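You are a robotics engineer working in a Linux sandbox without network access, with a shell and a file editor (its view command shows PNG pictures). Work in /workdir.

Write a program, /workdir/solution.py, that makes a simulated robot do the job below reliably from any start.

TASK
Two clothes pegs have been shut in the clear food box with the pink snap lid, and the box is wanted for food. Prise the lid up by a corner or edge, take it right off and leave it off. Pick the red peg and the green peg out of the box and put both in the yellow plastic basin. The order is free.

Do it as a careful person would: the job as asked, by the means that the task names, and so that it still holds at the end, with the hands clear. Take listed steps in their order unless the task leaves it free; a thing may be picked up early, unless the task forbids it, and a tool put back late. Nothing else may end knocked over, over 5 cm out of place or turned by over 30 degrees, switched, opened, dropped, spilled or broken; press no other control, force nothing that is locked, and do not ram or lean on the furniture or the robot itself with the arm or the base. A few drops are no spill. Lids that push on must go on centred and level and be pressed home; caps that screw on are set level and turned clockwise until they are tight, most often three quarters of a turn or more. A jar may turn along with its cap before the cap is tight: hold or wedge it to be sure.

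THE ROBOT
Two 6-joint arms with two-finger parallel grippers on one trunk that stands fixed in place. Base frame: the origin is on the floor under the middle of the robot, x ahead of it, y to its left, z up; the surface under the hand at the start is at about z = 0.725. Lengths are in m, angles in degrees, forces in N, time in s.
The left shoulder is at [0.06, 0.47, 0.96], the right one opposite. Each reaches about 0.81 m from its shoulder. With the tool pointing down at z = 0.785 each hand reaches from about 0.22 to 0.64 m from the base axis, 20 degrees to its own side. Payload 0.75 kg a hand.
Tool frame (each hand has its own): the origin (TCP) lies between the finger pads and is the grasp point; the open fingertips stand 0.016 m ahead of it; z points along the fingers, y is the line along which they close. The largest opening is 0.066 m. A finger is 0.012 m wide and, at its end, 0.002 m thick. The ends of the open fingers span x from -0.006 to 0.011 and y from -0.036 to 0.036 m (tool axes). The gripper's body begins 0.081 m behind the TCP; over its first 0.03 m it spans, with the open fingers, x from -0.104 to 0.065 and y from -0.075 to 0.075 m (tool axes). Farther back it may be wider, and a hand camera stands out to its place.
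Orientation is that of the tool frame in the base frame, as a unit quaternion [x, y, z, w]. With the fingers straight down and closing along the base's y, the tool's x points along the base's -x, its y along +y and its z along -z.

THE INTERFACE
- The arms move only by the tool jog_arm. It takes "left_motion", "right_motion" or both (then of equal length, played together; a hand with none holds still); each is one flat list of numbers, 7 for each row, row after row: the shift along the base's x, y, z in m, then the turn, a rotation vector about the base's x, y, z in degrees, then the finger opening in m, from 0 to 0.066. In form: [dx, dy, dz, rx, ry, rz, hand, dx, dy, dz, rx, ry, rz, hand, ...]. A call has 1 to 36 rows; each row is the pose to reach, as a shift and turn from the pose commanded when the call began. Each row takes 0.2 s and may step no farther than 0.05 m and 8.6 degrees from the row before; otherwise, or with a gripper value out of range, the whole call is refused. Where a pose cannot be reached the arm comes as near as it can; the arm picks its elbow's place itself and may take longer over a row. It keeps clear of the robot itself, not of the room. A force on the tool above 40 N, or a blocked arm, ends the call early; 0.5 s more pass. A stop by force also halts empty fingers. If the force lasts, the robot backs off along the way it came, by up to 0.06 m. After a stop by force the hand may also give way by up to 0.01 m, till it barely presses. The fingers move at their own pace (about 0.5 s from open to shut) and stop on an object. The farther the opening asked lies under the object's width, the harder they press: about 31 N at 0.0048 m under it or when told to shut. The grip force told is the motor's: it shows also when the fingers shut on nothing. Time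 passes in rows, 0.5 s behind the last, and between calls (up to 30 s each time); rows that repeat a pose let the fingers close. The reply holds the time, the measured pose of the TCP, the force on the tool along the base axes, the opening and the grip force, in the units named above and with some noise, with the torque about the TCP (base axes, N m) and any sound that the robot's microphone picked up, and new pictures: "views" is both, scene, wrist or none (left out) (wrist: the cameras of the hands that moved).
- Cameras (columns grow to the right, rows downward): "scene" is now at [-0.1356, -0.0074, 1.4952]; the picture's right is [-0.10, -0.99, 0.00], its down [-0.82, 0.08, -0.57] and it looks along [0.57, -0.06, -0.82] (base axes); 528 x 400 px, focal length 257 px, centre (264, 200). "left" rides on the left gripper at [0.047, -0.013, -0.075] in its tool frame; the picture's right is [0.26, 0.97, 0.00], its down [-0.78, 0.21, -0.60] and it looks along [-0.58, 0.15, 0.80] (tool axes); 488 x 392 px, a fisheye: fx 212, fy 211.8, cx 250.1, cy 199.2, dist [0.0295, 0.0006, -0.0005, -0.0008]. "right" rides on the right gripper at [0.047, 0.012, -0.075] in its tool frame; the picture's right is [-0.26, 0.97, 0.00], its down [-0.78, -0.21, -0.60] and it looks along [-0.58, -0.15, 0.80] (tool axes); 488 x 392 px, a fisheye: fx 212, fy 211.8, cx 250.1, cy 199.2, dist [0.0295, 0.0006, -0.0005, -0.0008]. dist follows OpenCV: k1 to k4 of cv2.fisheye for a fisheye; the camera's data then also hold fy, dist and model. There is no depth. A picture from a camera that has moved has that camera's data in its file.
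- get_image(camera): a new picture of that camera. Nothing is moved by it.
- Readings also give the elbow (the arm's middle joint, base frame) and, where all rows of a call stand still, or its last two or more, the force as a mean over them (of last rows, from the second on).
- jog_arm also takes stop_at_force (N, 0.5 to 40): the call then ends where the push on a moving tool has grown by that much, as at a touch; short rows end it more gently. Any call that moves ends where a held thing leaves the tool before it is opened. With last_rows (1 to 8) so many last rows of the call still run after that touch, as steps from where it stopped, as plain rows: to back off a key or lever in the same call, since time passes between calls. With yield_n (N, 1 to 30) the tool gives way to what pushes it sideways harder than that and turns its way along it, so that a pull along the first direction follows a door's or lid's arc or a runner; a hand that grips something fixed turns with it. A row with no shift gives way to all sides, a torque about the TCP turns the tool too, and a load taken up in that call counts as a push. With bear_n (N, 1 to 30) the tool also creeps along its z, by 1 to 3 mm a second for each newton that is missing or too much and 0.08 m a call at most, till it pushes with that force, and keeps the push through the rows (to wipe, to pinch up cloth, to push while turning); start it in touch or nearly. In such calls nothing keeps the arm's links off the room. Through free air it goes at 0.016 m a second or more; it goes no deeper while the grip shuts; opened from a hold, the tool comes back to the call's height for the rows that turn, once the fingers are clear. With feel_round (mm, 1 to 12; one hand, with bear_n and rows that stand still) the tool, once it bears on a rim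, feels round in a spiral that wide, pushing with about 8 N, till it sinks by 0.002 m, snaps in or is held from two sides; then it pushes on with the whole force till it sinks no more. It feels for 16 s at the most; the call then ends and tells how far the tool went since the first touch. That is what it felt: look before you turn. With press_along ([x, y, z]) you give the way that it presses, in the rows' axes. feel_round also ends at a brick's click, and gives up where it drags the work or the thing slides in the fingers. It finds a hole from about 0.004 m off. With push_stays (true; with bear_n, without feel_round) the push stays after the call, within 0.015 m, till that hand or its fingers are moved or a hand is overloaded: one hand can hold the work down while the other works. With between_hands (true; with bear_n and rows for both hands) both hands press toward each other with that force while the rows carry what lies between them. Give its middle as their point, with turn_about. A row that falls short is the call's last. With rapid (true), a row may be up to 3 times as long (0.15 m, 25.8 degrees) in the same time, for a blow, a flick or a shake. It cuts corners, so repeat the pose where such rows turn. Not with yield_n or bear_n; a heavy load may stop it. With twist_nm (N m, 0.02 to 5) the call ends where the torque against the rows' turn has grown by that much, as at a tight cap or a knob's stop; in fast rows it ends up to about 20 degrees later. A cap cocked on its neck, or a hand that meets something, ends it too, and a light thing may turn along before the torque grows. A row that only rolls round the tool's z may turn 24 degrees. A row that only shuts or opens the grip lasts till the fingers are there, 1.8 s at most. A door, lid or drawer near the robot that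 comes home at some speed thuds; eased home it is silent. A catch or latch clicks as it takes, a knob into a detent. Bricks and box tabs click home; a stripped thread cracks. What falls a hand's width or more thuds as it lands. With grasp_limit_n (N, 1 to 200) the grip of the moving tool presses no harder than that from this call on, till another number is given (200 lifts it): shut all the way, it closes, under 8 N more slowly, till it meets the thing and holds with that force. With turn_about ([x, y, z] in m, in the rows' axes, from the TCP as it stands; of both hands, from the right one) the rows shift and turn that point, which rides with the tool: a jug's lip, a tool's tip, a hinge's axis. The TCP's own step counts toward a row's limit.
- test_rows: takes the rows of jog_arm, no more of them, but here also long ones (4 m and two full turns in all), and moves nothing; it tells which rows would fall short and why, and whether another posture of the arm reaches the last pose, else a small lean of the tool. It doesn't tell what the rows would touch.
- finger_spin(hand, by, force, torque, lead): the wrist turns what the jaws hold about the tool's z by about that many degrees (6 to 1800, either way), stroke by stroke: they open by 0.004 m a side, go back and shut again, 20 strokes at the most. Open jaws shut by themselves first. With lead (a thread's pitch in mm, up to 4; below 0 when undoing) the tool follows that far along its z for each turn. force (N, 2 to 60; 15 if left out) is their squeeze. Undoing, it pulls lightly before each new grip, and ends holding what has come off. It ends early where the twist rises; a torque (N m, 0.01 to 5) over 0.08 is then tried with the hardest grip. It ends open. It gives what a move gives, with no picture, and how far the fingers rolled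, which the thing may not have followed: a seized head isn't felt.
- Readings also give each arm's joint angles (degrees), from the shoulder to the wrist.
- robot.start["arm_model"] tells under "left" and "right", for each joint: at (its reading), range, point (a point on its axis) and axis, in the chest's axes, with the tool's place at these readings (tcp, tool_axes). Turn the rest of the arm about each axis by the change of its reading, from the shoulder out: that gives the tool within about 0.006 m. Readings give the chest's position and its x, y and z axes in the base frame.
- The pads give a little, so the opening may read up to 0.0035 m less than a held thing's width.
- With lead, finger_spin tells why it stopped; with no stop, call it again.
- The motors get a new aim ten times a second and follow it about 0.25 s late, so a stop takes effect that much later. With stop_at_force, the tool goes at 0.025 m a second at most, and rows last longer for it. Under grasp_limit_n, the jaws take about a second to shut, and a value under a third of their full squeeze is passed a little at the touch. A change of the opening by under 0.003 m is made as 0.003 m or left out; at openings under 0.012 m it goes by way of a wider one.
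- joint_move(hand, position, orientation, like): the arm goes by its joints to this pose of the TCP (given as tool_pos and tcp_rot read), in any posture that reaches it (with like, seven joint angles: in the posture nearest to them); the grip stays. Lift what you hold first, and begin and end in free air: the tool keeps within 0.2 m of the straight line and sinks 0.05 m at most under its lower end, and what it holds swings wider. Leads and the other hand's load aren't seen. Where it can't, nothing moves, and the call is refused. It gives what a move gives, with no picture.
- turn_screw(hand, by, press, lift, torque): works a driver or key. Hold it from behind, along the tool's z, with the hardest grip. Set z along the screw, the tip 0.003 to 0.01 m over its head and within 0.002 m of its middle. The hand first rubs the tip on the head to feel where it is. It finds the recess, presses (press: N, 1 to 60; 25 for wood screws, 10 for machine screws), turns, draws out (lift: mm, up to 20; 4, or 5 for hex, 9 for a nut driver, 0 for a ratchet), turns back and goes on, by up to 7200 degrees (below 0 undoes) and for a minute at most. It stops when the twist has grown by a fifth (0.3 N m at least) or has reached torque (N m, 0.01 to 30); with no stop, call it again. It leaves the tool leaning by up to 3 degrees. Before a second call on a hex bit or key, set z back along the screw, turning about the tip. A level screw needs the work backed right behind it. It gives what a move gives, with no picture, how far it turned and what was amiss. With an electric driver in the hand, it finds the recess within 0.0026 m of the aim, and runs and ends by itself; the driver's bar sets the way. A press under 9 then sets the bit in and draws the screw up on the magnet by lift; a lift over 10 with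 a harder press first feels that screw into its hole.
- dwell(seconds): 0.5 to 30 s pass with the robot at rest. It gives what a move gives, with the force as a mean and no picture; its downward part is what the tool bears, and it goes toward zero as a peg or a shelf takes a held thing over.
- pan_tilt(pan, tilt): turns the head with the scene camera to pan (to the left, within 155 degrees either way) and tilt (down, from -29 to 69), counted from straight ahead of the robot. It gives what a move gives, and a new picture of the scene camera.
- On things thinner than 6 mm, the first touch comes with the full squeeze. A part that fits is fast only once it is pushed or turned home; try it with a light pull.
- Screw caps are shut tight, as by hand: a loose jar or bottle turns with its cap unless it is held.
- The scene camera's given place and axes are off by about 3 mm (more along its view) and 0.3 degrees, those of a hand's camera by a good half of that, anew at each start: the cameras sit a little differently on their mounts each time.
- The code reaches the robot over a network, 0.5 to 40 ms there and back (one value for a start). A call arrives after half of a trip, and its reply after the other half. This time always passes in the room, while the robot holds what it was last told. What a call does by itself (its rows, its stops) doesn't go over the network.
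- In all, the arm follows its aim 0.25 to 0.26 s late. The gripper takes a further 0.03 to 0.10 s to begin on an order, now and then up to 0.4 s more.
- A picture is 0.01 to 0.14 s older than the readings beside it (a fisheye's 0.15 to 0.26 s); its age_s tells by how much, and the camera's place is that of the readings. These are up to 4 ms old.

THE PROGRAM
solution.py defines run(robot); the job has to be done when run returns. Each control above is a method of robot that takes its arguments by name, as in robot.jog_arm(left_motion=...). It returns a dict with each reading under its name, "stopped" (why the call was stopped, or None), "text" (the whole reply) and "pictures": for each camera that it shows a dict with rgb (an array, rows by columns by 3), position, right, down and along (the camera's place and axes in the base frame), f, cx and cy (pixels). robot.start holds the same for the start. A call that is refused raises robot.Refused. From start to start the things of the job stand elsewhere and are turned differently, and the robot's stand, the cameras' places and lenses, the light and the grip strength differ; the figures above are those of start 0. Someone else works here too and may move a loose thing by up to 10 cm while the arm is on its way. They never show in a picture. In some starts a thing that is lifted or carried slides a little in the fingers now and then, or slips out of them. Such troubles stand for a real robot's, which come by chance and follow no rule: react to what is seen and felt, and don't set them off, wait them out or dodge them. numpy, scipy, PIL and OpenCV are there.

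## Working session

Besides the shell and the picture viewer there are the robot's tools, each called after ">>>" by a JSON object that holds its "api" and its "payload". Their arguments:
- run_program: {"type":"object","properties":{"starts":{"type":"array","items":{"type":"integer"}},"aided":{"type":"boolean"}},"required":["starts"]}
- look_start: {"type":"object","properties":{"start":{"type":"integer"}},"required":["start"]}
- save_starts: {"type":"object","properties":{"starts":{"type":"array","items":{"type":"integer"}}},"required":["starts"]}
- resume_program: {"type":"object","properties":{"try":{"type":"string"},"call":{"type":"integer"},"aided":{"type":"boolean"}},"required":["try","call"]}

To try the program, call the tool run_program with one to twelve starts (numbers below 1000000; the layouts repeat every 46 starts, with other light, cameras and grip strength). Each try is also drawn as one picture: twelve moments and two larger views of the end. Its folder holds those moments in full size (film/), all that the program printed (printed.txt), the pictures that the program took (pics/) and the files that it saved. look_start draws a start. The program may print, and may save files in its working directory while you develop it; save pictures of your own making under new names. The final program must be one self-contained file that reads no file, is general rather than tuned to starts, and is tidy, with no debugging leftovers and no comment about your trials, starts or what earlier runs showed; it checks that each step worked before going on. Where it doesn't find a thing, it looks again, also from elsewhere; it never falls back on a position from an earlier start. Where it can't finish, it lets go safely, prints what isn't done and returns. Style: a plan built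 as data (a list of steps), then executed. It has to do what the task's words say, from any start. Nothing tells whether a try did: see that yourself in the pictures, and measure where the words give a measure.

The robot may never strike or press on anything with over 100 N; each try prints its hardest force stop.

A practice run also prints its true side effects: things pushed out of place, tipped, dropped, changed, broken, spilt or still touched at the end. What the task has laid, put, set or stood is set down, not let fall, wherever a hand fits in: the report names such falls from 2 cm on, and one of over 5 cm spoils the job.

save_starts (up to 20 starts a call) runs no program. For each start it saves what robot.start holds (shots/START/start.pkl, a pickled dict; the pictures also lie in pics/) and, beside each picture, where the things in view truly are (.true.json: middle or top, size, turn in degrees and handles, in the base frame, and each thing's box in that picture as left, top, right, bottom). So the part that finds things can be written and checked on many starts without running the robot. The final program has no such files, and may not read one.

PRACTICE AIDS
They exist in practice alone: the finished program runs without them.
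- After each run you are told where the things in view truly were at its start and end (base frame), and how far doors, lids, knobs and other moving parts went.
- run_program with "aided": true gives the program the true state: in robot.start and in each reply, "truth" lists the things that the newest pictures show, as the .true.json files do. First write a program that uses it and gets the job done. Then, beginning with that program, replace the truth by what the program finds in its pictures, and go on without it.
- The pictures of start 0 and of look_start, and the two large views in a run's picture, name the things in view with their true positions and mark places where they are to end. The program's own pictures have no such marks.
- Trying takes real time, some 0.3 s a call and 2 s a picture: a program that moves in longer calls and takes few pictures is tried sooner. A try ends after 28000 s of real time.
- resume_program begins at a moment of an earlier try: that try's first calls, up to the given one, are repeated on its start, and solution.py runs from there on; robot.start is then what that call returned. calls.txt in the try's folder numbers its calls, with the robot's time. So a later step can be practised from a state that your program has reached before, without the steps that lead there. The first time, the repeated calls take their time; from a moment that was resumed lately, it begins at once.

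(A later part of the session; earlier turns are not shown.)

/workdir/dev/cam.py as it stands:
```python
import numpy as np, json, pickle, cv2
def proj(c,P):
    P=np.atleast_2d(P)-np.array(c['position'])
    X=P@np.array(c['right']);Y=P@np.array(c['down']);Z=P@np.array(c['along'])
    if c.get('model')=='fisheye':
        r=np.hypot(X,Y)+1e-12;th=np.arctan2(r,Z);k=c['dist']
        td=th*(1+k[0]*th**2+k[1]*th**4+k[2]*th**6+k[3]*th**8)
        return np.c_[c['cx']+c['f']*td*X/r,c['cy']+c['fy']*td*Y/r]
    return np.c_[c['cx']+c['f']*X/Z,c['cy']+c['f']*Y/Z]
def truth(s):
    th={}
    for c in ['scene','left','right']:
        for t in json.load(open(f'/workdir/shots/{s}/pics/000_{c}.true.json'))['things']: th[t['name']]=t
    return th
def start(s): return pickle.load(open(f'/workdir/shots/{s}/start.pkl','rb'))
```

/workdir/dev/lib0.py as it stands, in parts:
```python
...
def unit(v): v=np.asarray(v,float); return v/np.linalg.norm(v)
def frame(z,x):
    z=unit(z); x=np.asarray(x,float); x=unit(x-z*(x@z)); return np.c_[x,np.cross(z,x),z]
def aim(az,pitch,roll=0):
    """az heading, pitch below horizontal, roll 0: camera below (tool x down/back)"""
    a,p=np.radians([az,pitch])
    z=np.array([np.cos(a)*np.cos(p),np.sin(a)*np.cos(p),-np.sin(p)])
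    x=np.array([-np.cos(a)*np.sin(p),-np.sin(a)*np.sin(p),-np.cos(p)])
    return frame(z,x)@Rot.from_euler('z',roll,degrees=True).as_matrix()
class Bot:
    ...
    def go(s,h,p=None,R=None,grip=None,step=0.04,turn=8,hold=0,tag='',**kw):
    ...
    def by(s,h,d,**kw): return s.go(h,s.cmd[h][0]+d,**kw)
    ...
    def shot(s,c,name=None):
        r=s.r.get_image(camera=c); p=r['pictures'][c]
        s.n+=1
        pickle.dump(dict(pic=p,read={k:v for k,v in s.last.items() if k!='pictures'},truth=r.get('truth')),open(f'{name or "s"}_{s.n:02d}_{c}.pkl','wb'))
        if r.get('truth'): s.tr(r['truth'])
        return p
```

View /workdir/dev/o.png

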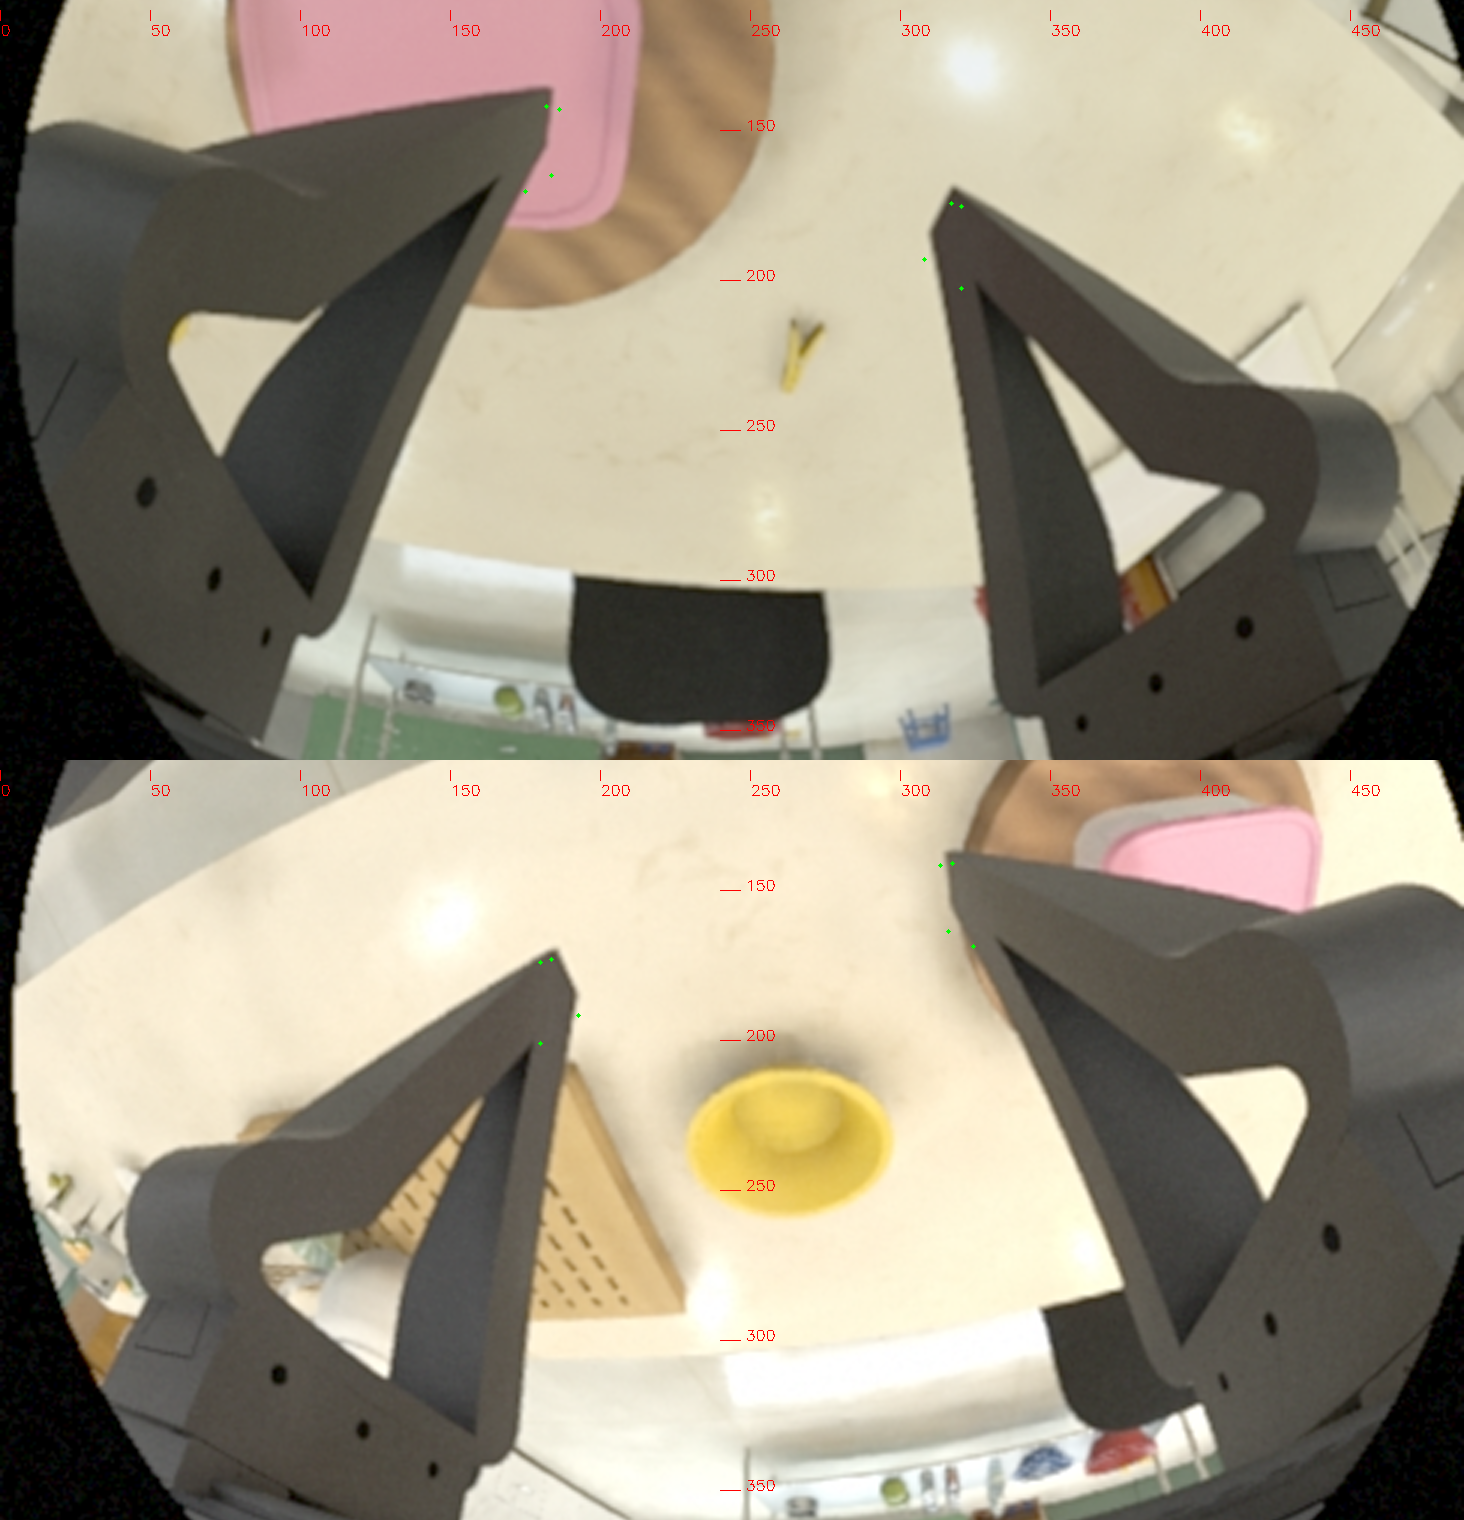

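```bash
cd /workdir; cat > dev/tri.py <<'E'
import sys; sys.path.insert(0,'dev')
from cam import *
from scipy.spatial.transform import Rotation as Rot
from scipy.optimize import least_squares
np.set_printoptions(precision=4,suppress=True)
d=start(26);C={}
for c in ['left','right']:
    p=dict(d['pictures'][c]);R=Rot.from_quat(d[c+'_tcp_rot']).as_matrix();t=np.array(d[c+'_tool_pos'])
    p['position']=R.T@(p['position']-t)
    for k in('right','down','along'):p[k]=R.T@p[k]
    C[c]=p
obs={'A':[(551,89),(954,187),(556,950),(945,851)],'B':[(546,146),(931,233),(577,993),(951,903)],
'h1':[(146,492),(1245,627),(279,1374),(1331,1237)],'h3':[(265,637),(1081,722),(433,1469),(1223,1382)],
'apex':[(499,177),(977,283),(531,1044),(998,938)],'base':[(311,599),(1038,686),(476,1436),(1182,1349)],
'knee':[(322,194),(1185,380),(340,1135),(1172,957)],'hump':[(132,265),(1317,440),(211,1215),(1347,1050)]}
for k,o in obs.items():
    def f(P):
        r=[]
        for (c,sg,off),q in zip([('left',-1,320),('left',1,320),('right',-1,-440),('right',1,-440)],o):
            r+=list(proj(C[c],P*[1,sg,1])[0]-(np.array([q[0],q[1]+off])/3-.5))
        return r
    s=least_squares(f,[0,0.04,0.0]);print(k,s.x,np.round(s.fun,1))
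# camera mount over starts
for c in ['left','right']:
    A=[]
    for s in range(48):
        d=start(s);p=d['pictures'][c];R=Rot.from_quat(d[c+'_tcp_rot']).as_matrix();t=np.array(d[c+'_tool_pos'])
        A.append(np.r_[R.T@(p['position']-t),R.T@p['along'],p['f'],p['cx'],p['cy']])
    print(c,np.mean(A,0),np.std(A,0))
E
python3 dev/tri.py
cat > dev/tips.py <<'E'
import sys; sys.path.insert(0,'dev')
from cam import *
from PIL import Image
rows=[]
for c,(x,y) in [('left',(317,170)),('right',(185,170))]:
    row=[]
    for s in range(0,12):
        im=start(s)['pictures'][c]['rgb'][y-15:y+25,x-15:x+15]
        im=cv2.resize(im,None,fx=4,fy=4,interpolation=cv2.INTER_CUBIC)
        im[60,:]=(255,0,0);im[:,60]=(255,0,0);row.append(im)
    rows.append(np.hstack(row))
Image.fromarray(np.vstack(rows)).save('dev/o.png')
E
python3 dev/tips.py
```

```text
A [0.0041 0.0368 0.0265] [ 0.6  1.2 -1.1  0.6 -1.3 -1.5  0.7 -0.4]
B [-0.0062  0.0365  0.0262] [ 0.5  0.2 -0.9  0.4 -1.  -0.7  0.5  0.1]
h1 [ 0.008   0.0454 -0.0596] [ 3.2 -0.4 -3.2 -0.6 -3.4  0.7  3.1  0.4]
h3 [-0.0181  0.0449 -0.0596] [ 2.  -1.1 -1.7 -0.7 -1.9  1.2  1.7  0.7]
apex [-0.0029  0.0389  0.0064] [ 0.4  1.  -0.8  0.7 -0.9 -1.   0.4 -0.8]
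base [-0.0246  0.0446 -0.0522] [ 1.1 -0.3 -1.8 -0.5 -1.9  0.6  1.   0.2]
knee [ 0.0168  0.0424 -0.0344] [ 0.2  2.3 -3.3 -0.3 -3.5 -1.   0.4 -1.3]
hump [ 0.0217  0.0459 -0.0518] [  3.8   0.6  -4.5  12.1  -3.    4.2   0.8 -11.6]
left [  0.0471  -0.0125  -0.0751  -0.5764   0.1529   0.8027 212.     250.1
 199.2   ] [0.0005 0.0007 0.0002 0.0011 0.0012 0.0009 0.     0.     0.    ]
right [  0.0471   0.0125  -0.0762  -0.5766  -0.1531   0.8026 212.     250.1
 199.2   ] [0.0006 0.0007 0.0002 0.0012 0.001  0.0008 0.     0.     0.    ]
```

View /workdir/dev/o.png

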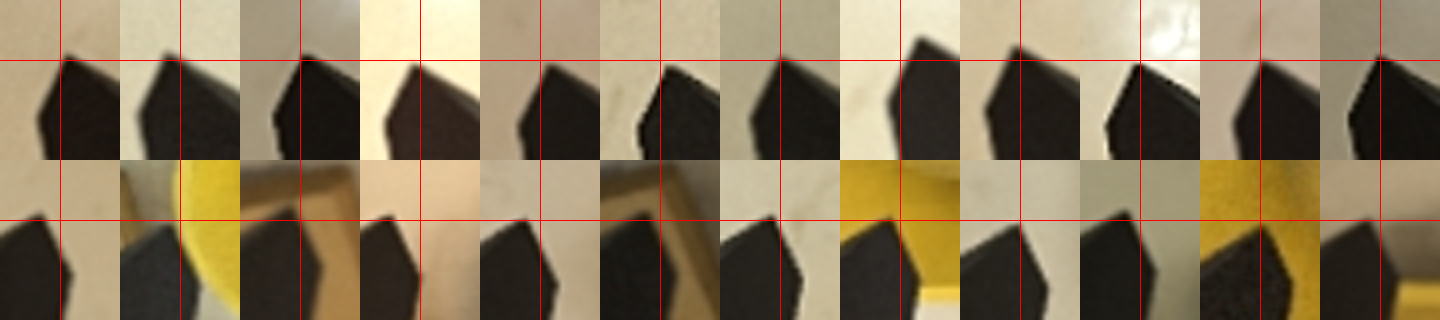

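```bash
cd /workdir; cat > dev/vis0.py <<'E'
from scipy.optimize import least_squares
from scipy.ndimage import map_coordinates
LID=np.array([0.116,0.163,0.010]); LID_R=0.024
def axes(pic): return np.c_[pic['right'],pic['down'],pic['along']]
def project(pic,P):
    X,Y,Z=((np.atleast_2d(P)-pic['position'])@axes(pic)).T
    if pic.get('model')!='fisheye': return np.c_[pic['cx']+pic['f']*X/Z,pic['cy']+pic['f']*Y/Z]-OFF
    r=np.hypot(X,Y)+1e-12; t=np.arctan2(r,Z); d=t*np.polyval(list(pic['dist'][::-1])+[1],t*t)
    return np.c_[pic['cx']+pic['f']*d*X/r,pic['cy']+pic['fy']*d*Y/r]-OFF
OFF=0.5
def rays(pic,px):
    px=np.atleast_2d(px)+OFF
    x=(px[:,0]-pic['cx'])/pic['f']; y=(px[:,1]-pic['cy'])/pic.get('fy',pic['f'])
    if pic.get('model')!='fisheye': v=np.c_[x,y,np.ones_like(x)]
    else:
        d=np.hypot(x,y)+1e-12; t=d.copy()
        for _ in range(8): t=d/np.polyval(list(pic['dist'][::-1])+[1],t*t)
        v=np.c_[np.sin(t)*x/d,np.sin(t)*y/d,np.cos(t)]
    v=v@axes(pic).T
    return v/np.linalg.norm(v,axis=1,keepdims=True)
def ring(sx,sy,r,z,n=7):
    pts=[]
    for k,(a,b) in enumerate([(1,1),(-1,1),(-1,-1),(1,-1)]):
        t=np.linspace(0,np.pi/2,n)+k*np.pi/2
        pts.append(np.c_[a*(sx/2-r)+r*np.cos(t),b*(sy/2-r)+r*np.sin(t),np.full(n,z)])
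    return np.vstack(pts)
def lid_shape(sx=0.116,sy=0.163,r=0.024,ch=0.001,h=0.010):
    return np.vstack([ring(sx,sy,r,-h/2),ring(sx,sy,r,h/2-ch),ring(sx-2*ch,sy-2*ch,r-ch,h/2)])
def chroma(pic):
    im=cv2.GaussianBlur(pic['rgb'].astype(np.float32),(0,0),0.8)+5
    return np.log(im[...,0]/im[...,1]),np.log(im[...,2]/im[...,1]),im.max(2)
def pink_mask(pic):
    u,v,V=chroma(pic)
    im=cv2.GaussianBlur(pic['rgb'].astype(np.float32),(0,0),0.8)
    return (u>0.17)&(u<0.9)&(v>-0.1)&(v<0.35)&(im[...,0]+im[...,2]-2*im[...,1]>35)
FINGER=np.array([(0.0085,0,0.016),(-0.001,0,0.016),(0.0085,0.002,0.016),(0.022,0.0,-0.04),(-0.015,0,-0.06),(0.028,0,-0.058),(0.022,0.018,-0.035),(-0.015,0.018,-0.035),(0.028,0.03,-0.058),(0.028,0.03,-0.045)])
def finger_mask(pic,p,R,opening,grow=5):
    m=np.zeros(pic['rgb'].shape[:2],np.uint8)
    for s in(-1,1):
        F=(FINGER+[0,opening/2,0])*[1,s,1]
        t=np.linspace(0,1,6)[:,None,None,None]
        Q=(F[:,None]*t+F[None]*(1-t)).reshape(-1,3)
        cv2.fillConvexPoly(m,cv2.convexHull(project(pic,Q@R.T+p).round().astype(np.int32)),1)
    return cv2.dilate(m,cv2.getStructuringElement(cv2.MORPH_ELLIPSE,(2*grow+1,2*grow+1)))>0
def blob_edge(pic,blob,feat,hidden=None):
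    c=max(cv2.findContours(blob.astype(np.uint8),cv2.RETR_EXTERNAL,cv2.CHAIN_APPROX_NONE)[0],key=len)[:,0].astype(float)
    t=np.roll(c,-3,0)-np.roll(c,3,0); n=np.c_[-t[:,1],t[:,0]]/(np.linalg.norm(t,axis=1,keepdims=True)+1e-9)
    s=np.arange(-3.5,3.6,0.25)
    P=c[:,None]+n[:,None]*s[None,:,None]
    f=map_coordinates(feat,[P[...,1],P[...,0]],order=1,mode='nearest')
    hi,lo=f[:,:5].mean(1),f[:,-5:].mean(1)
    e=s[0]+0.25*(np.clip((f-lo[:,None])/np.maximum(hi-lo,1)[:,None],0,1).sum(1)-0.5)
    q=c+n*e[:,None]
    H,W=blob.shape
    ok=(hi-lo>20)&(c[:,0]>3)&(c[:,0]<W-4)&(c[:,1]>3)&(c[:,1]<H-4)
    if pic.get('model')=='fisheye': ok&=np.hypot(c[:,0]-pic['cx'],c[:,1]-pic['cy'])<238
    if hidden is not None: ok&=~hidden[c[:,1].astype(int),c[:,0].astype(int)]
    return q[ok]
def outline_gap(origin,D,P):
    """angle of each ray D outside the outline of the convex body P"""
    V=P-origin; V/=np.linalg.norm(V,axis=1,keepdims=True)
    B=frame(V.mean(0),[0.3,0.5,0.8]); W=V@B
    H=V[cv2.convexHull((W[:,:2]/W[:,2:]).astype(np.float32)*1000,returnPoints=False)[:,0]]
    N=np.cross(H,np.roll(H,-1,0)); N/=np.linalg.norm(N,axis=1,keepdims=True)+1e-12
    N*=-np.sign(N@B[:,2])[:,None]
    return (D@N.T).max(1)
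def lid_edge(pic,guess,hidden=None):
    m=cv2.morphologyEx(pink_mask(pic).astype(np.uint8),cv2.MORPH_OPEN,np.ones((2,2),np.uint8))
    n,lab,st,cen=cv2.connectedComponentsWithStats(m)
    g=project(pic,guess)[0]
    sc=[st[i,4]/(1+(np.linalg.norm(cen[i]-g)/60)**4) for i in range(1,n)]
    if not sc: return None
    im=pic['rgb'].astype(np.float32)
    return blob_edge(pic,lab==1+int(np.argmax(sc)),im[...,0]+im[...,2]-2*im[...,1],hidden)
def fit_lid(pic,q,c0,R0,shape=None,sp=0.03,sr=(6,6,10),pivot=None):
    shape=lid_shape() if shape is None else shape
    D=rays(pic,q); o=np.array(pic['position'])
    def pose(x): return c0+x[:3]*1e-3,Rot.from_rotvec(np.radians(x[3:6])).as_matrix()@R0
    def res(x,s):
        c,R=pose(x); g=outline_gap(o,D,shape@R.T+c)*pic['f']
        g=np.sign(g)*s*np.sqrt(np.log1p((g/s)**2))
        return np.r_[g*0.5,x[:3]*1e-3/sp,x[3:6]/np.array(sr)]
    x=np.zeros(6)
    for s in(20,4,1): x=least_squares(res,x,args=(s,),diff_step=None,x_scale=1,max_nfev=30).x
    c,R=pose(x); g=outline_gap(o,D,shape@R.T+c)*pic['f']
    return c,R,g
E
cat > dev/t1.py <<'E'
exec(open('dev/lib0.py').read());exec(open('dev/vis0.py').read())
from PIL import Image
import time
out=[];data=[]
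for f in ['s_01_left','s_02_left','s_03_left','s_06_left','s_07_right','s_08_right']:
    d=pickle.load(open(f'runs/004_start1/{f}.pkl','rb'));pic=d['pic'];h=f.split('_')[2];rd=d['read']
    p=np.array(rd[h+'_tool_pos']);R=Rot.from_quat(rd[h+'_tcp_rot']).as_matrix()
    hid=finger_mask(pic,p,R,rd[h+'_opening']);c0=np.array([0.408,0.1,0.816])
    q=lid_edge(pic,c0,hid);t=time.time()
    c,Rl,g=fit_lid(pic,q,c0,np.eye(3));print(f,(c-c0)*1000,np.degrees(Rot.from_matrix(Rl).as_rotvec()),len(g),np.median(np.abs(g)),np.std(g),time.time()-t)
    data.append((pic,q,c,Rl))
    im=pic['rgb'].copy();im[hid]=im[hid]*0.6+[0,0,90];S=3
    im=cv2.resize(im,None,fx=S,fy=S,interpolation=cv2.INTER_CUBIC)
    for a,gg in zip((q+.5)*S,g): cv2.circle(im,tuple(a.astype(int)),1,(0,255,0) if abs(gg)<.5 else (255,255,0) if gg>0 else (255,0,0),-1)
    out.append(cv2.resize(im,(732,588),interpolation=cv2.INTER_AREA))
Image.fromarray(np.vstack([np.hstack(out[i:i+2]) for i in(0,2,4)])).save('dev/o.png')
def res(x):
    sh=lid_shape(x[0]*1e-3,0.163,x[1]*1e-3,x[2]*1e-3,x[3]*1e-3);r=[]
    for k,(pic,q,c,Rl) in enumerate(data):
        y=x[5+6*k:11+6*k]
        r.append(outline_gap(pic['position'],rays(pic,q),sh@(Rot.from_rotvec(np.radians(y[3:])).as_matrix()@Rl).T+c+y[:3]*1e-3)*212-x[4])
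    return np.concatenate(r)
s=least_squares(res,np.r_[116,24,1,10,0,np.zeros(36)],loss='cauchy',f_scale=.5);print(s.x[:5],np.median(np.abs(s.fun)),s.x[5:].reshape(-1,6))
E
python3 dev/t1.py
```

```text
s_01_left [ -7.164  -19.252   -6.7525] [-5.2592  1.7152  0.8599] 341 0.45541219355665374 0.7376206447113894 0.08367514610290527
s_02_left [22.5188 -1.0284 12.0068] [-3.5376 -0.26    2.4016] 231 0.5025387066273296 0.8313846783614925 0.13564634323120117
s_03_left [23.8093 -7.3006 -0.1836] [-1.7507 -0.7088  4.7938] 213 0.300955620222133 0.44265376702350084 0.08209919929504395
s_06_left [22.9884 -8.6454  0.1051] [-1.5491 -0.6256  4.9983] 236 0.3242581701099294 0.4692901611020065 0.06264233589172363
s_07_right [-10.8795  19.7433  -4.6129] [1.4837 2.2951 0.0146] 233 0.21536554530875296 0.36862178495727244 0.06374669075012207
s_08_right [ -5.3143  26.8989 -14.3144] [-2.6334  2.9331  3.7322] 302 0.4946493453084575 2.9192753546880774 0.15132713317871094
[117.2281  30.2166  -1.0924   9.3933  -0.535 ] 0.1586183074228654 [[-0.2661 -0.7047 -0.4329  1.3186  0.9134  0.1534]
 [ 0.6658 -1.063  -1.7444 -0.185  -0.8391  0.6476]
 [-1.8974  3.9509  0.9693 -0.0113  0.5191 -0.6714]
 [-1.4565  3.1939  0.6205 -0.0382  0.4346 -0.897 ]
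 [ 0.3877 -1.2004 -0.1595  0.3037  0.6634  0.9954]
 [ 1.0736 -0.9182 -0.8266  0.0174 -0.0482  1.1549]]
```

View /workdir/dev/o.png

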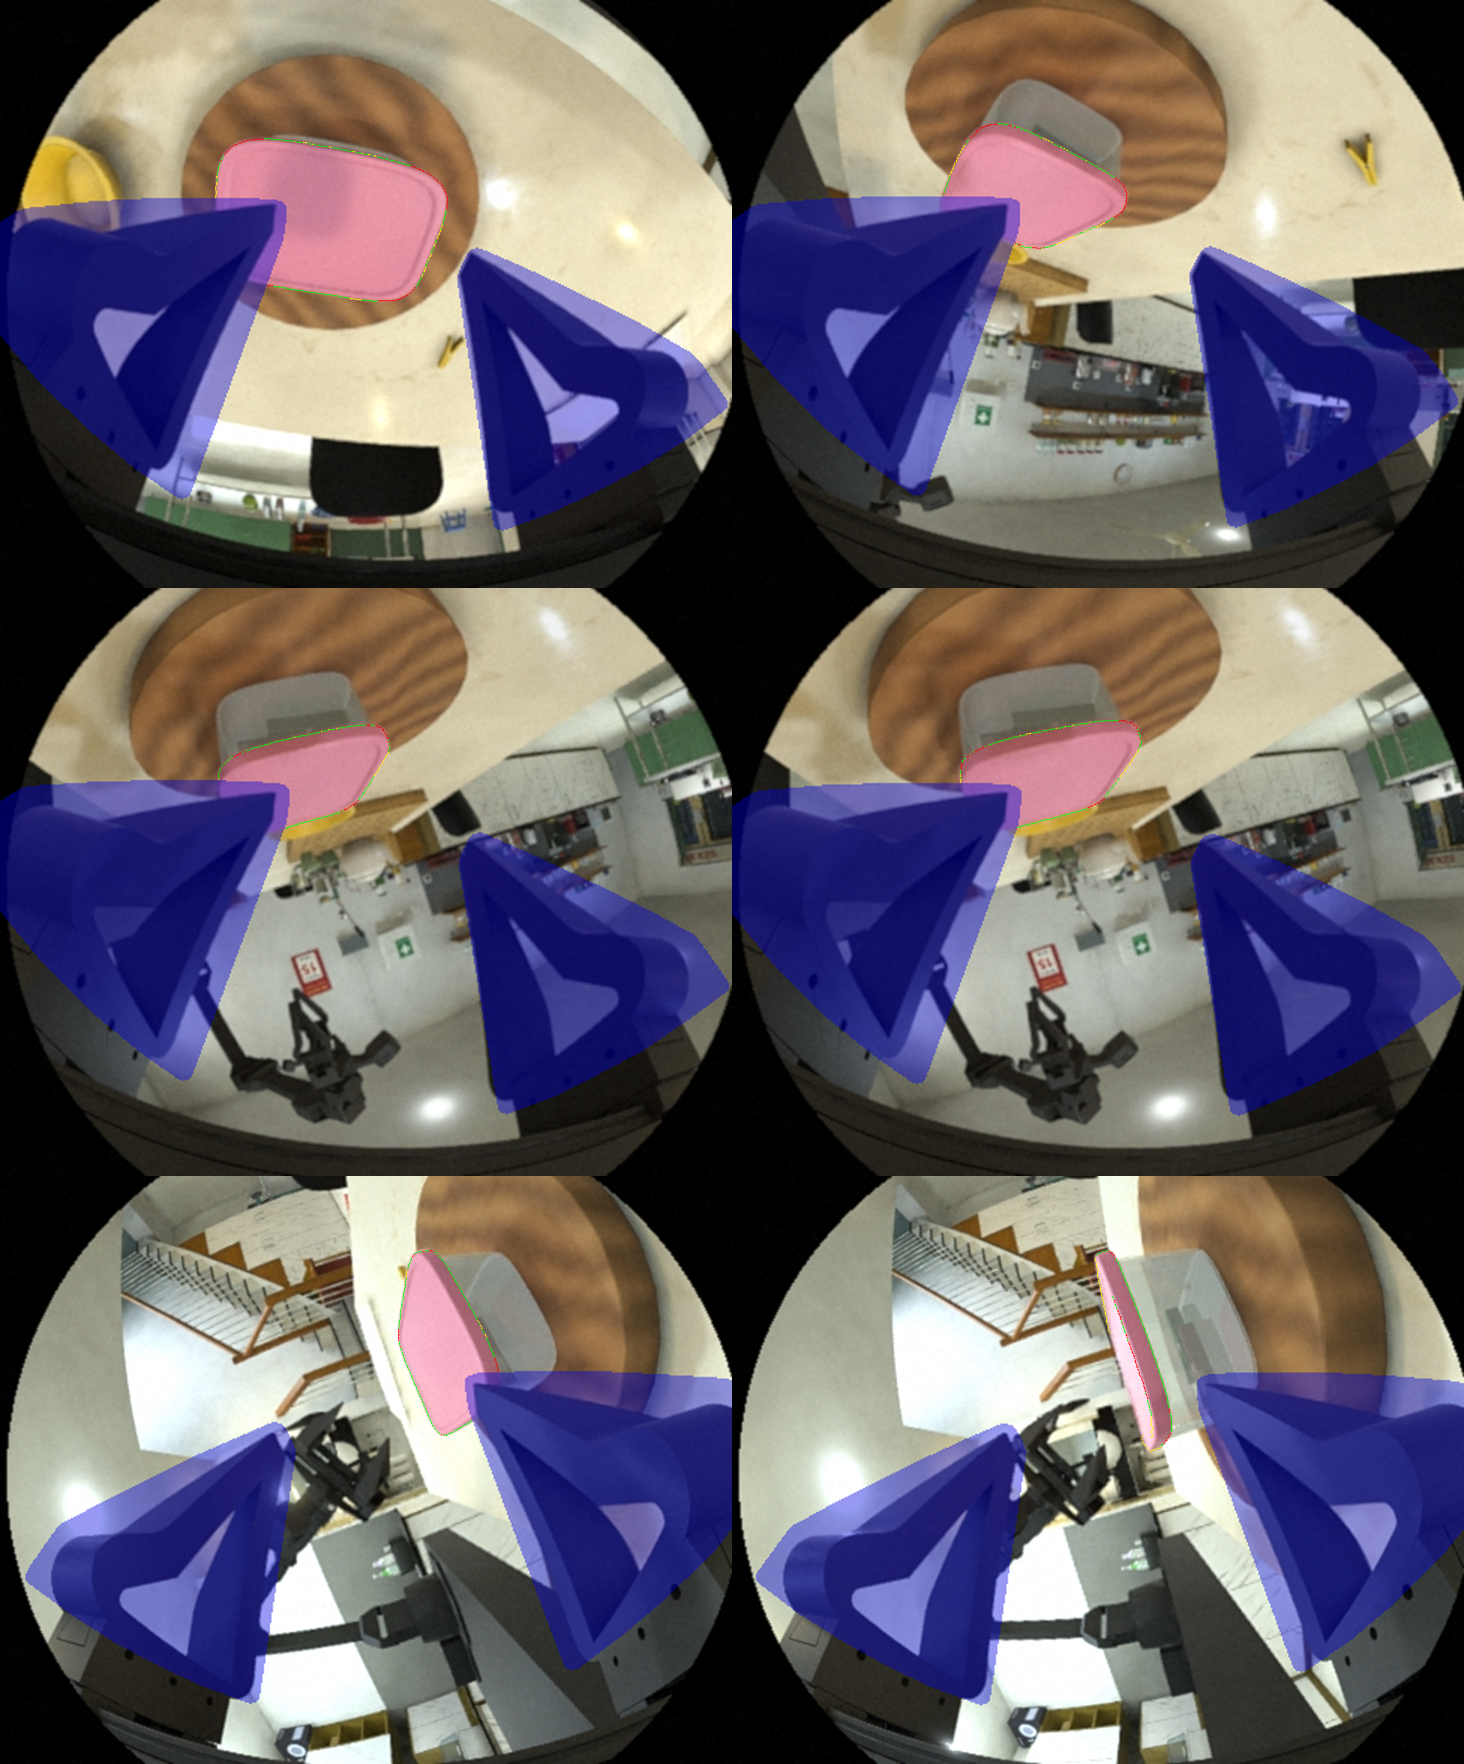

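```bash
cd /workdir; cat > dev/kin0.py <<'E'
def rot(axis,deg): return Rot.from_rotvec(np.radians(deg)*unit(axis)).as_matrix()
class Chain:
    J=[0,1,3,4,5,6]
    def __init__(s,start,h):
        m=start['arm_model'][h]; C=np.array(start['chest axes']).T; o=np.array(start['chest position'])
        s.at=np.array(m['at'])[s.J]; s.range=np.array(m['range'])[s.J]
        s.pt=np.array(m['point'])[s.J]@C.T+o; s.ax=np.array([unit(a) for a in np.array(m['axis'])[s.J]])@C.T
        s.p=C@m['tcp']+o; s.R=Rot.from_matrix(C@np.array(m['tool_axes']).T).as_matrix()
        s.S=s.pt[1]; s.L1=np.linalg.norm(s.pt[2]-s.pt[1]); s.L2=np.linalg.norm(s.pt[4]-s.pt[2]); s.L3=np.linalg.norm(s.p-s.pt[4])
    def fk(s,q,upto=6):
        R=np.eye(3); t=np.zeros(3); pts=[]
        for k in range(upto):
            pts.append(R@s.pt[k]+t)
            A=rot(s.ax[k],q[k]-s.at[k]); t=t+R@(s.pt[k]-A@s.pt[k]); R=R@A
        return R@s.p+t,R@s.R,pts,R
    def ik(s,p,R):
        """both wrist postures; [] when out of reach"""
        w=p-R[:,2]*s.L3-s.S; d=np.linalg.norm(w)
        if d>s.L1+s.L2-1e-4: return []
        def he(v): return np.degrees(np.arctan2(v[1],v[0])),np.degrees(np.arctan2(v[2],np.hypot(v[0],v[1])))
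        h0,e1=he(s.pt[2]-s.pt[1]); h0,e2=he(s.pt[4]-s.pt[2]); h,e=he(w)
        a=np.degrees(np.arccos(np.clip((s.L1**2+d*d-s.L2**2)/(2*s.L1*d),-1,1))); b=np.degrees(np.arccos(np.clip((s.L2**2+d*d-s.L1**2)/(2*s.L2*d),-1,1)))
        q=[s.at[0]+(h-h0)*s.ax[0][2],s.at[1]+e1-(e+a),s.at[2]+(a+b)-(e1-e2),0,0,0]
        R0=s.fk(q)[1]; A=s.fk(q,3)[3]
        # roll, pitch, roll about the forearm
        F=frame(R0[:,2],A@s.ax[2]); M=F.T@R@R0.T@F
        s4=np.sign((A@s.ax[3])@F[:,2]); s6=np.sign(s.ax[5]@s.R[:,2])
        import warnings
        with warnings.catch_warnings():
            warnings.simplefilter('ignore'); x,y,z=Rot.from_matrix(M).as_euler('ZXZ',degrees=True)
        wr=lambda v:(v+180)%360-180
        return [np.array(q[:3]+[wr(s4*x),y,wr(s6*z)]),np.array(q[:3]+[wr(s4*(x+180)),-y,wr(s6*(z+180))])]
    def margin(s,q): return min((q-s.range[:,0]).min(),(s.range[:,1]-q).min())
def seven(q): return [q[0],q[1],0,q[2],q[3],q[4],q[5]]
E
cat > dev/t2.py <<'E'
exec(open('dev/lib0.py').read());exec(open('dev/kin0.py').read())
st=pickle.load(open('shots/1/start.pkl','rb'))
for f in ['s_01_left','s_02_left','s_03_left','s_07_right','s_08_right']:
    rd=pickle.load(open(f'runs/004_start1/{f}.pkl','rb'))['read'];h=f.split('_')[2];ch=Chain(st,h)
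    p=np.array(rd[h+'_tool_pos']);R=Rot.from_quat(rd[h+'_tcp_rot']).as_matrix();q=np.array(rd[h+'_joint angles'])[ch.J]
    print(q,(ch.fk(q)[0]-p)*1000,ch.ik(p,R))
ch=Chain(st,'left');print(ch.L1,ch.L2,ch.L3)
for roll in(-90,90): print(ch.ik(np.array([0.35,0.18,0.816]),aim(-45,0,roll)),aim(-45,0,roll))
E
python3 dev/t2.py
```

```text
[51.8 23.3 79.1  0.1 77.6 51.7] [-0.5665 -0.003   0.0104] [array([51.7719, 23.37  , 78.9906,  0.0001, 77.6874, 51.7316]), array([  51.7719,   23.37  ,   78.9906, -179.9999,  -77.6874, -128.2684])]
[  17.4    4.   130.9   75.2   30.5 -106.4] [-0.2922 -0.1303 -0.3271] [array([  17.3795,    3.9635,  130.8494,   75.0191,   30.4743, -106.1058]), array([  17.3795,    3.9635,  130.8494, -104.9809,  -30.4743,   73.8942])]
[  14.5    7.3  137.4  107.5   37.8 -175.5] [-0.1939 -0.1894  0.0907] [array([  14.3994,    7.3588,  137.3643,  107.3619,   37.9191, -175.5815]), array([ 14.3994,   7.3588, 137.3643, -72.6381, -37.9191,   4.4185])]
[  59.3   26.1  126.9 -174.9   49.7   92.8] [0.17   0.2175 0.5496] [array([  59.2811,   26.1118,  126.9205, -174.9791,   49.5797,   92.8708]), array([ 59.2811,  26.1118, 126.9205,   5.0209, -49.5797, -87.1292])]
[  60.5   43.4  121.  -174.5   69.6   93.9] [-0.3192  0.0246 -0.7913] [array([  60.455 ,   43.3197,  120.99  , -174.5493,   69.5725,   93.8657]), array([ 60.455 ,  43.3197, 120.99  ,   5.4507, -69.5725, -86.1343])]
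0.3058733071060632 0.3000270987760939 0.19981851766040112
[array([ 44.9947,  49.2039, 141.4877, 179.9976, 100.6437, -90.0432]), array([  44.9947,   49.2039,  141.4877,   -0.0024, -100.6437,   89.9568])] [[-0.7071  0.      0.7071]
 [-0.7071  0.     -0.7071]
 [-0.     -1.      0.    ]]
[array([ 44.9947,  49.2039, 141.4877, 179.9976, 100.6437,  89.9568]), array([  44.9947,   49.2039,  141.4877,   -0.0024, -100.6437,  -90.0432])] [[ 0.7071  0.      0.7071]
 [ 0.7071  0.     -0.7071]
 [-0.      1.      0.    ]]
```

```bash
cd /workdir; sed -i 's/def lid_shape(sx=0.116,sy=0.163,r=0.024,ch=0.001,h=0.010)/def lid_shape(sx=0.116,sy=0.163,r=0.029,ch=0.0005,h=0.0095)/; s/return (u>0.17)&(u<0.9)&(v>-0.1)&(v<0.35)&(im\[...,0\]+im\[...,2\]-2\*im\[...,1\]>35)/return (u>0.08)\&(u<0.9)\&(v>-0.1)\&(v<0.35)\&(im[...,0]+im[...,2]-2*im[...,1]>25)/' dev/vis0.py
cat > dev/x0.py <<'E'
TIP=np.array([0.004,0,0.016])
def see(b,h,c0,R0=np.eye(3)):
    pic=b.shot(h); p,R=b.pose(h)
    q=lid_edge(pic,c0,finger_mask(pic,p,R,b.last[h+'_opening']))
    c,Rl,g=fit_lid(pic,q,c0,R0)
    print('   lid',h,c,np.degrees(Rot.from_matrix(Rl).as_rotvec()).round(1),len(g),np.median(np.abs(g)).round(2),'tip in lid',(Rl.T@(p+R@TIP-c)*1000).round(1),'z',Rl.T@R[:,2],'y',Rl.T@R[:,1])
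    return c,Rl
def reach(b,h,p,R,n=2,**kw):
    """go, then take out what the reading says is missing"""
    b.go(h,p+b.cmd[h][0]-b.pose(h)[0],R,**kw)
    kw.pop('grip',None)
    for _ in range(n):
        e=p-b.pose(h)[0]
        if np.linalg.norm(e)<0.001: break
        b.by(h,e,tag='fix',**kw)
def jm(b,h,p,R,branch=0):
    ch=Chain(b.r.start if 'arm_model' in b.r.start else pickle.load(open('/workdir/shots/0/start.pkl','rb')),h)
    q=min(ch.ik(p,R),key=lambda q:abs(q[3])) if branch==0 else max(ch.ik(p,R),key=lambda q:abs(q[3]))
    print('   ik',q); b.jm(h,p,R,seven(q))
def hd(a): return np.array([np.cos(np.radians(a)),np.sin(np.radians(a)),0])
E
cat > dev/e2.py <<'E'
def run(robot):
    b=Bot(robot)
    c=np.array([0.45,0.02,0.816])
    az=-45;Rg=aim(az,10,90);edge=np.array([-0.029,0.0525,0])-0.029*hd(az)
    jm(b,'left',c+edge-0.07*hd(az)+[0,0,0.07],Rg)
    b.go('left',grip=0.035,hold=2)
    cl,Rl=see(b,'left',c)
    def at(d,z): R=Rl@Rg; return cl+Rl@(edge+d*hd(az)+[0,0,z])-R@TIP,R
    reach(b,'left',*at(-0.03,0.03))
    cl,Rl=see(b,'left',cl,Rl)
    reach(b,'left',*at(-0.012,0.0))
    cl,Rl=see(b,'left',cl,Rl);b.shot('scene')
    reach(b,'left',*at(0.004,0.0),step=0.004)
    see(b,'left',cl,Rl)
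    b.go('left',grip=0.0,hold=4)
    see(b,'left',cl,Rl)
    for k in range(4):
        b.by('left',[0,0,0.008],step=0.002)
        see(b,'left',cl,Rl)
    b.shot('scene')
E
cat dev/lib0.py dev/kin0.py dev/vis0.py dev/x0.py dev/e2.py > solution.py
```

```text
(no output)
```

>>> {"api": "run_program", "payload": {"starts": [0], "aided": true}}

```text
start 0: the program ran to its end; ended at 21 s after 27 calls; force stops 0; side effects: food box is still touched; food box/cap is still touched; picture: runs/005_start0/film.png
truly, at the start (base frame, m): food box middle [0.45, 0.02, 0.789], turned 90.0 degrees; plastic basin middle [0.364, -0.228, 0.751], turned -159.0 degrees; lid middle [0.45, 0.02, 0.816], turned 90.0 degrees; round chopping board middle [0.47, 0.02, 0.742], turned 90.0 degrees; clothes peg middle [0.651, 0.214, 0.73], turned 90.0 degrees; clothes peg jaw middle [0.651, 0.225, 0.73], turned to -0.0 degrees (shut 0.0, open 26.0)
truly, at the end (base frame, m): food box middle [0.454, 0.017, 0.797], turned 90.0 degrees; clothes peg middle [0.445, 0.011, 0.778], turned 89.0 degrees; plastic basin middle [0.364, -0.228, 0.751], turned -159.0 degrees; clothes peg middle [0.469, 0.031, 0.777], turned 90.0 degrees; lid middle [0.457, 0.015, 0.824], turned 90.0 degrees; clothes peg jaw middle [0.445, 0.022, 0.779], turned to -0.0 degrees (shut 0.0, open 26.0); clothes peg jaw middle [0.468, 0.042, 0.778], turned to -0.0 degrees (shut 0.0, open 26.0); round chopping board middle [0.47, 0.02, 0.742], turned 90.0 degrees
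truly, parts that move: clothes peg jaw turns from 0 (shut) to 26 (open) degrees: -0 at the start, -0 to -0 on the way, -0 at the end; clothes peg jaw turns from 0 (shut) to 26 (open) degrees: -0 at the start, -0 to -0 on the way, -0 at the end; clothes peg jaw turns from 0 (shut) to 26 (open) degrees: -0 at the start, -0 to -0 on the way, -0 at the end; clothes peg jaw turns from 0 (shut) to 26 (open) degrees: -0 at the start, -0 to -0 on the way, -0 at the end; clothes peg jaw turns from 0 (shut) to 26 (open) degrees: -0 at the start, -0 to -0 on the way, -0 at the end; clothes peg jaw turns from 0 (shut) to 26 (open) degrees: -0 at the start, -0 to -0 on the way, -0 at the end; clothes peg jaw turns from 0 (shut) to 26 (open) degrees: -0 at the start, -0 to -0 on the way, -0 at the end; clothes peg jaw turns from 0 (shut) to 26 (open) degrees: -0 at the start, -0 to -0 on the way, -0 at the end
[0.764, 0.777]
       lid [0.457, 0.014, 0.818] 90.0 1 [0.811, 0.824]
       food box [0.456, 0.014, 0.79] 90.0 1 [0.76, 0.82]
       clothes peg [0.448, 0.007, 0.771] 89.0 1 [0.765, 0.777]
       clothes peg [0.472, 0.028, 0.771] 90.0 1 [0.764, 0.777]
       lid [0.457, 0.014, 0.818] 90.0 1 [0.811, 0.824]
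   lid left [0.4757 0.0083 0.8123] [ 2.4  0.6 -0.5] 230 0.14 tip in lid [-54.8  78.   -0.4] z [ 0.6973 -0.6943 -0.1782] y [ 0.1226 -0.1294  0.984 ]
[19.5]  left p [0.4075 0.0956 0.8264] err [ -2.2537   2.3199 -18.5503] rerr [1.3 1.4 0.1] F [6.3, -6.5, -14.6] T [-0.33, -0.31, -0.05] op 0.0091 31.0 q [48.4, 38.6, 0.0, 125.5, 3.7, -61.8, -92.6] 
     extra {"left joints allow a turn about the tool's z of": [80.0, -260.0]}
       food box [0.455, 0.016, 0.793] 90.0 4 [0.758, 0.828]
       clothes peg [0.447, 0.009, 0.774] 89.0 4 [0.767, 0.782]
       clothes peg [0.47, 0.03, 0.774] 90.0 4 [0.766, 0.781]
       lid [0.457, 0.015, 0.821] 90.0 4 [0.809, 0.833]
       food box [0.455, 0.016, 0.793] 90.0 4 [0.758, 0.828]
       clothes peg [0.447, 0.009, 0.774] 89.0 4 [0.767, 0.782]
       clothes peg [0.47, 0.03, 0.774] 90.0 4 [0.766, 0.781]
       lid [0.457, 0.015, 0.821] 90.0 4 [0.809, 0.833]
   lid left [0.4763 0.0084 0.8172] [ 3.   2.8 -2. ] 231 0.11 tip in lid [-57.8  77.1  -0.9] z [ 0.7221 -0.6765 -0.1445] y [ 0.0899 -0.1153  0.9893]
[21.1]  left p [0.4077 0.0952 0.8335] err [ -2.0537   1.9199 -19.4503] rerr [1.4 1.6 0.1] F [6.1, -6.0, -14.3] T [-0.33, -0.3, -0.01] op 0.0089 30.6 q [48.4, 37.1, 0.0, 125.8, 3.7, -60.5, -92.7] 
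     extra {"left joints allow a turn about the tool's z of": [80.0, -260.0]}
       food box [0.454, 0.017, 0.797] 90.0 7 [0.757, 0.836]
       clothes peg [0.445, 0.011, 0.778] 89.0 7 [0.769, 0.786]
       clothes peg [0.469, 0.031, 0.777] 90.0 7 [0.769, 0.786]
       lid [0.457, 0.015, 0.824] 90.0 7 [0.808, 0.84]
       food box [0.454, 0.017, 0.797] 90.0 7 [0.757, 0.836]
       clothes peg [0.445, 0.011, 0.778] 89.0 7 [0.769, 0.786]
       clothes peg [0.469, 0.031, 0.777] 90.0 7 [0.769, 0.786]
       lid [0.457, 0.015, 0.824] 90.0 7 [0.808, 0.84]
   lid left [0.4761 0.0085 0.8191] [ 5.5  4.7 -2.1] 233 0.14 tip in lid [-57.7  76.9  -1. ] z [ 0.7256 -0.6817 -0.0935] y [ 0.0584 -0.0745  0.9955]
       food box [0.454, 0.017, 0.797] 90.0 7 [0.757, 0.836]
       clothes peg [0.445, 0.011, 0.778] 89.0 7 [0.769, 0.786]
       clothes peg [0.469, 0.031, 0.777] 90.0 7 [0.769, 0.786]
       lid [0.457, 0.015, 0.824] 90.0 7 [0.808, 0.841]
```

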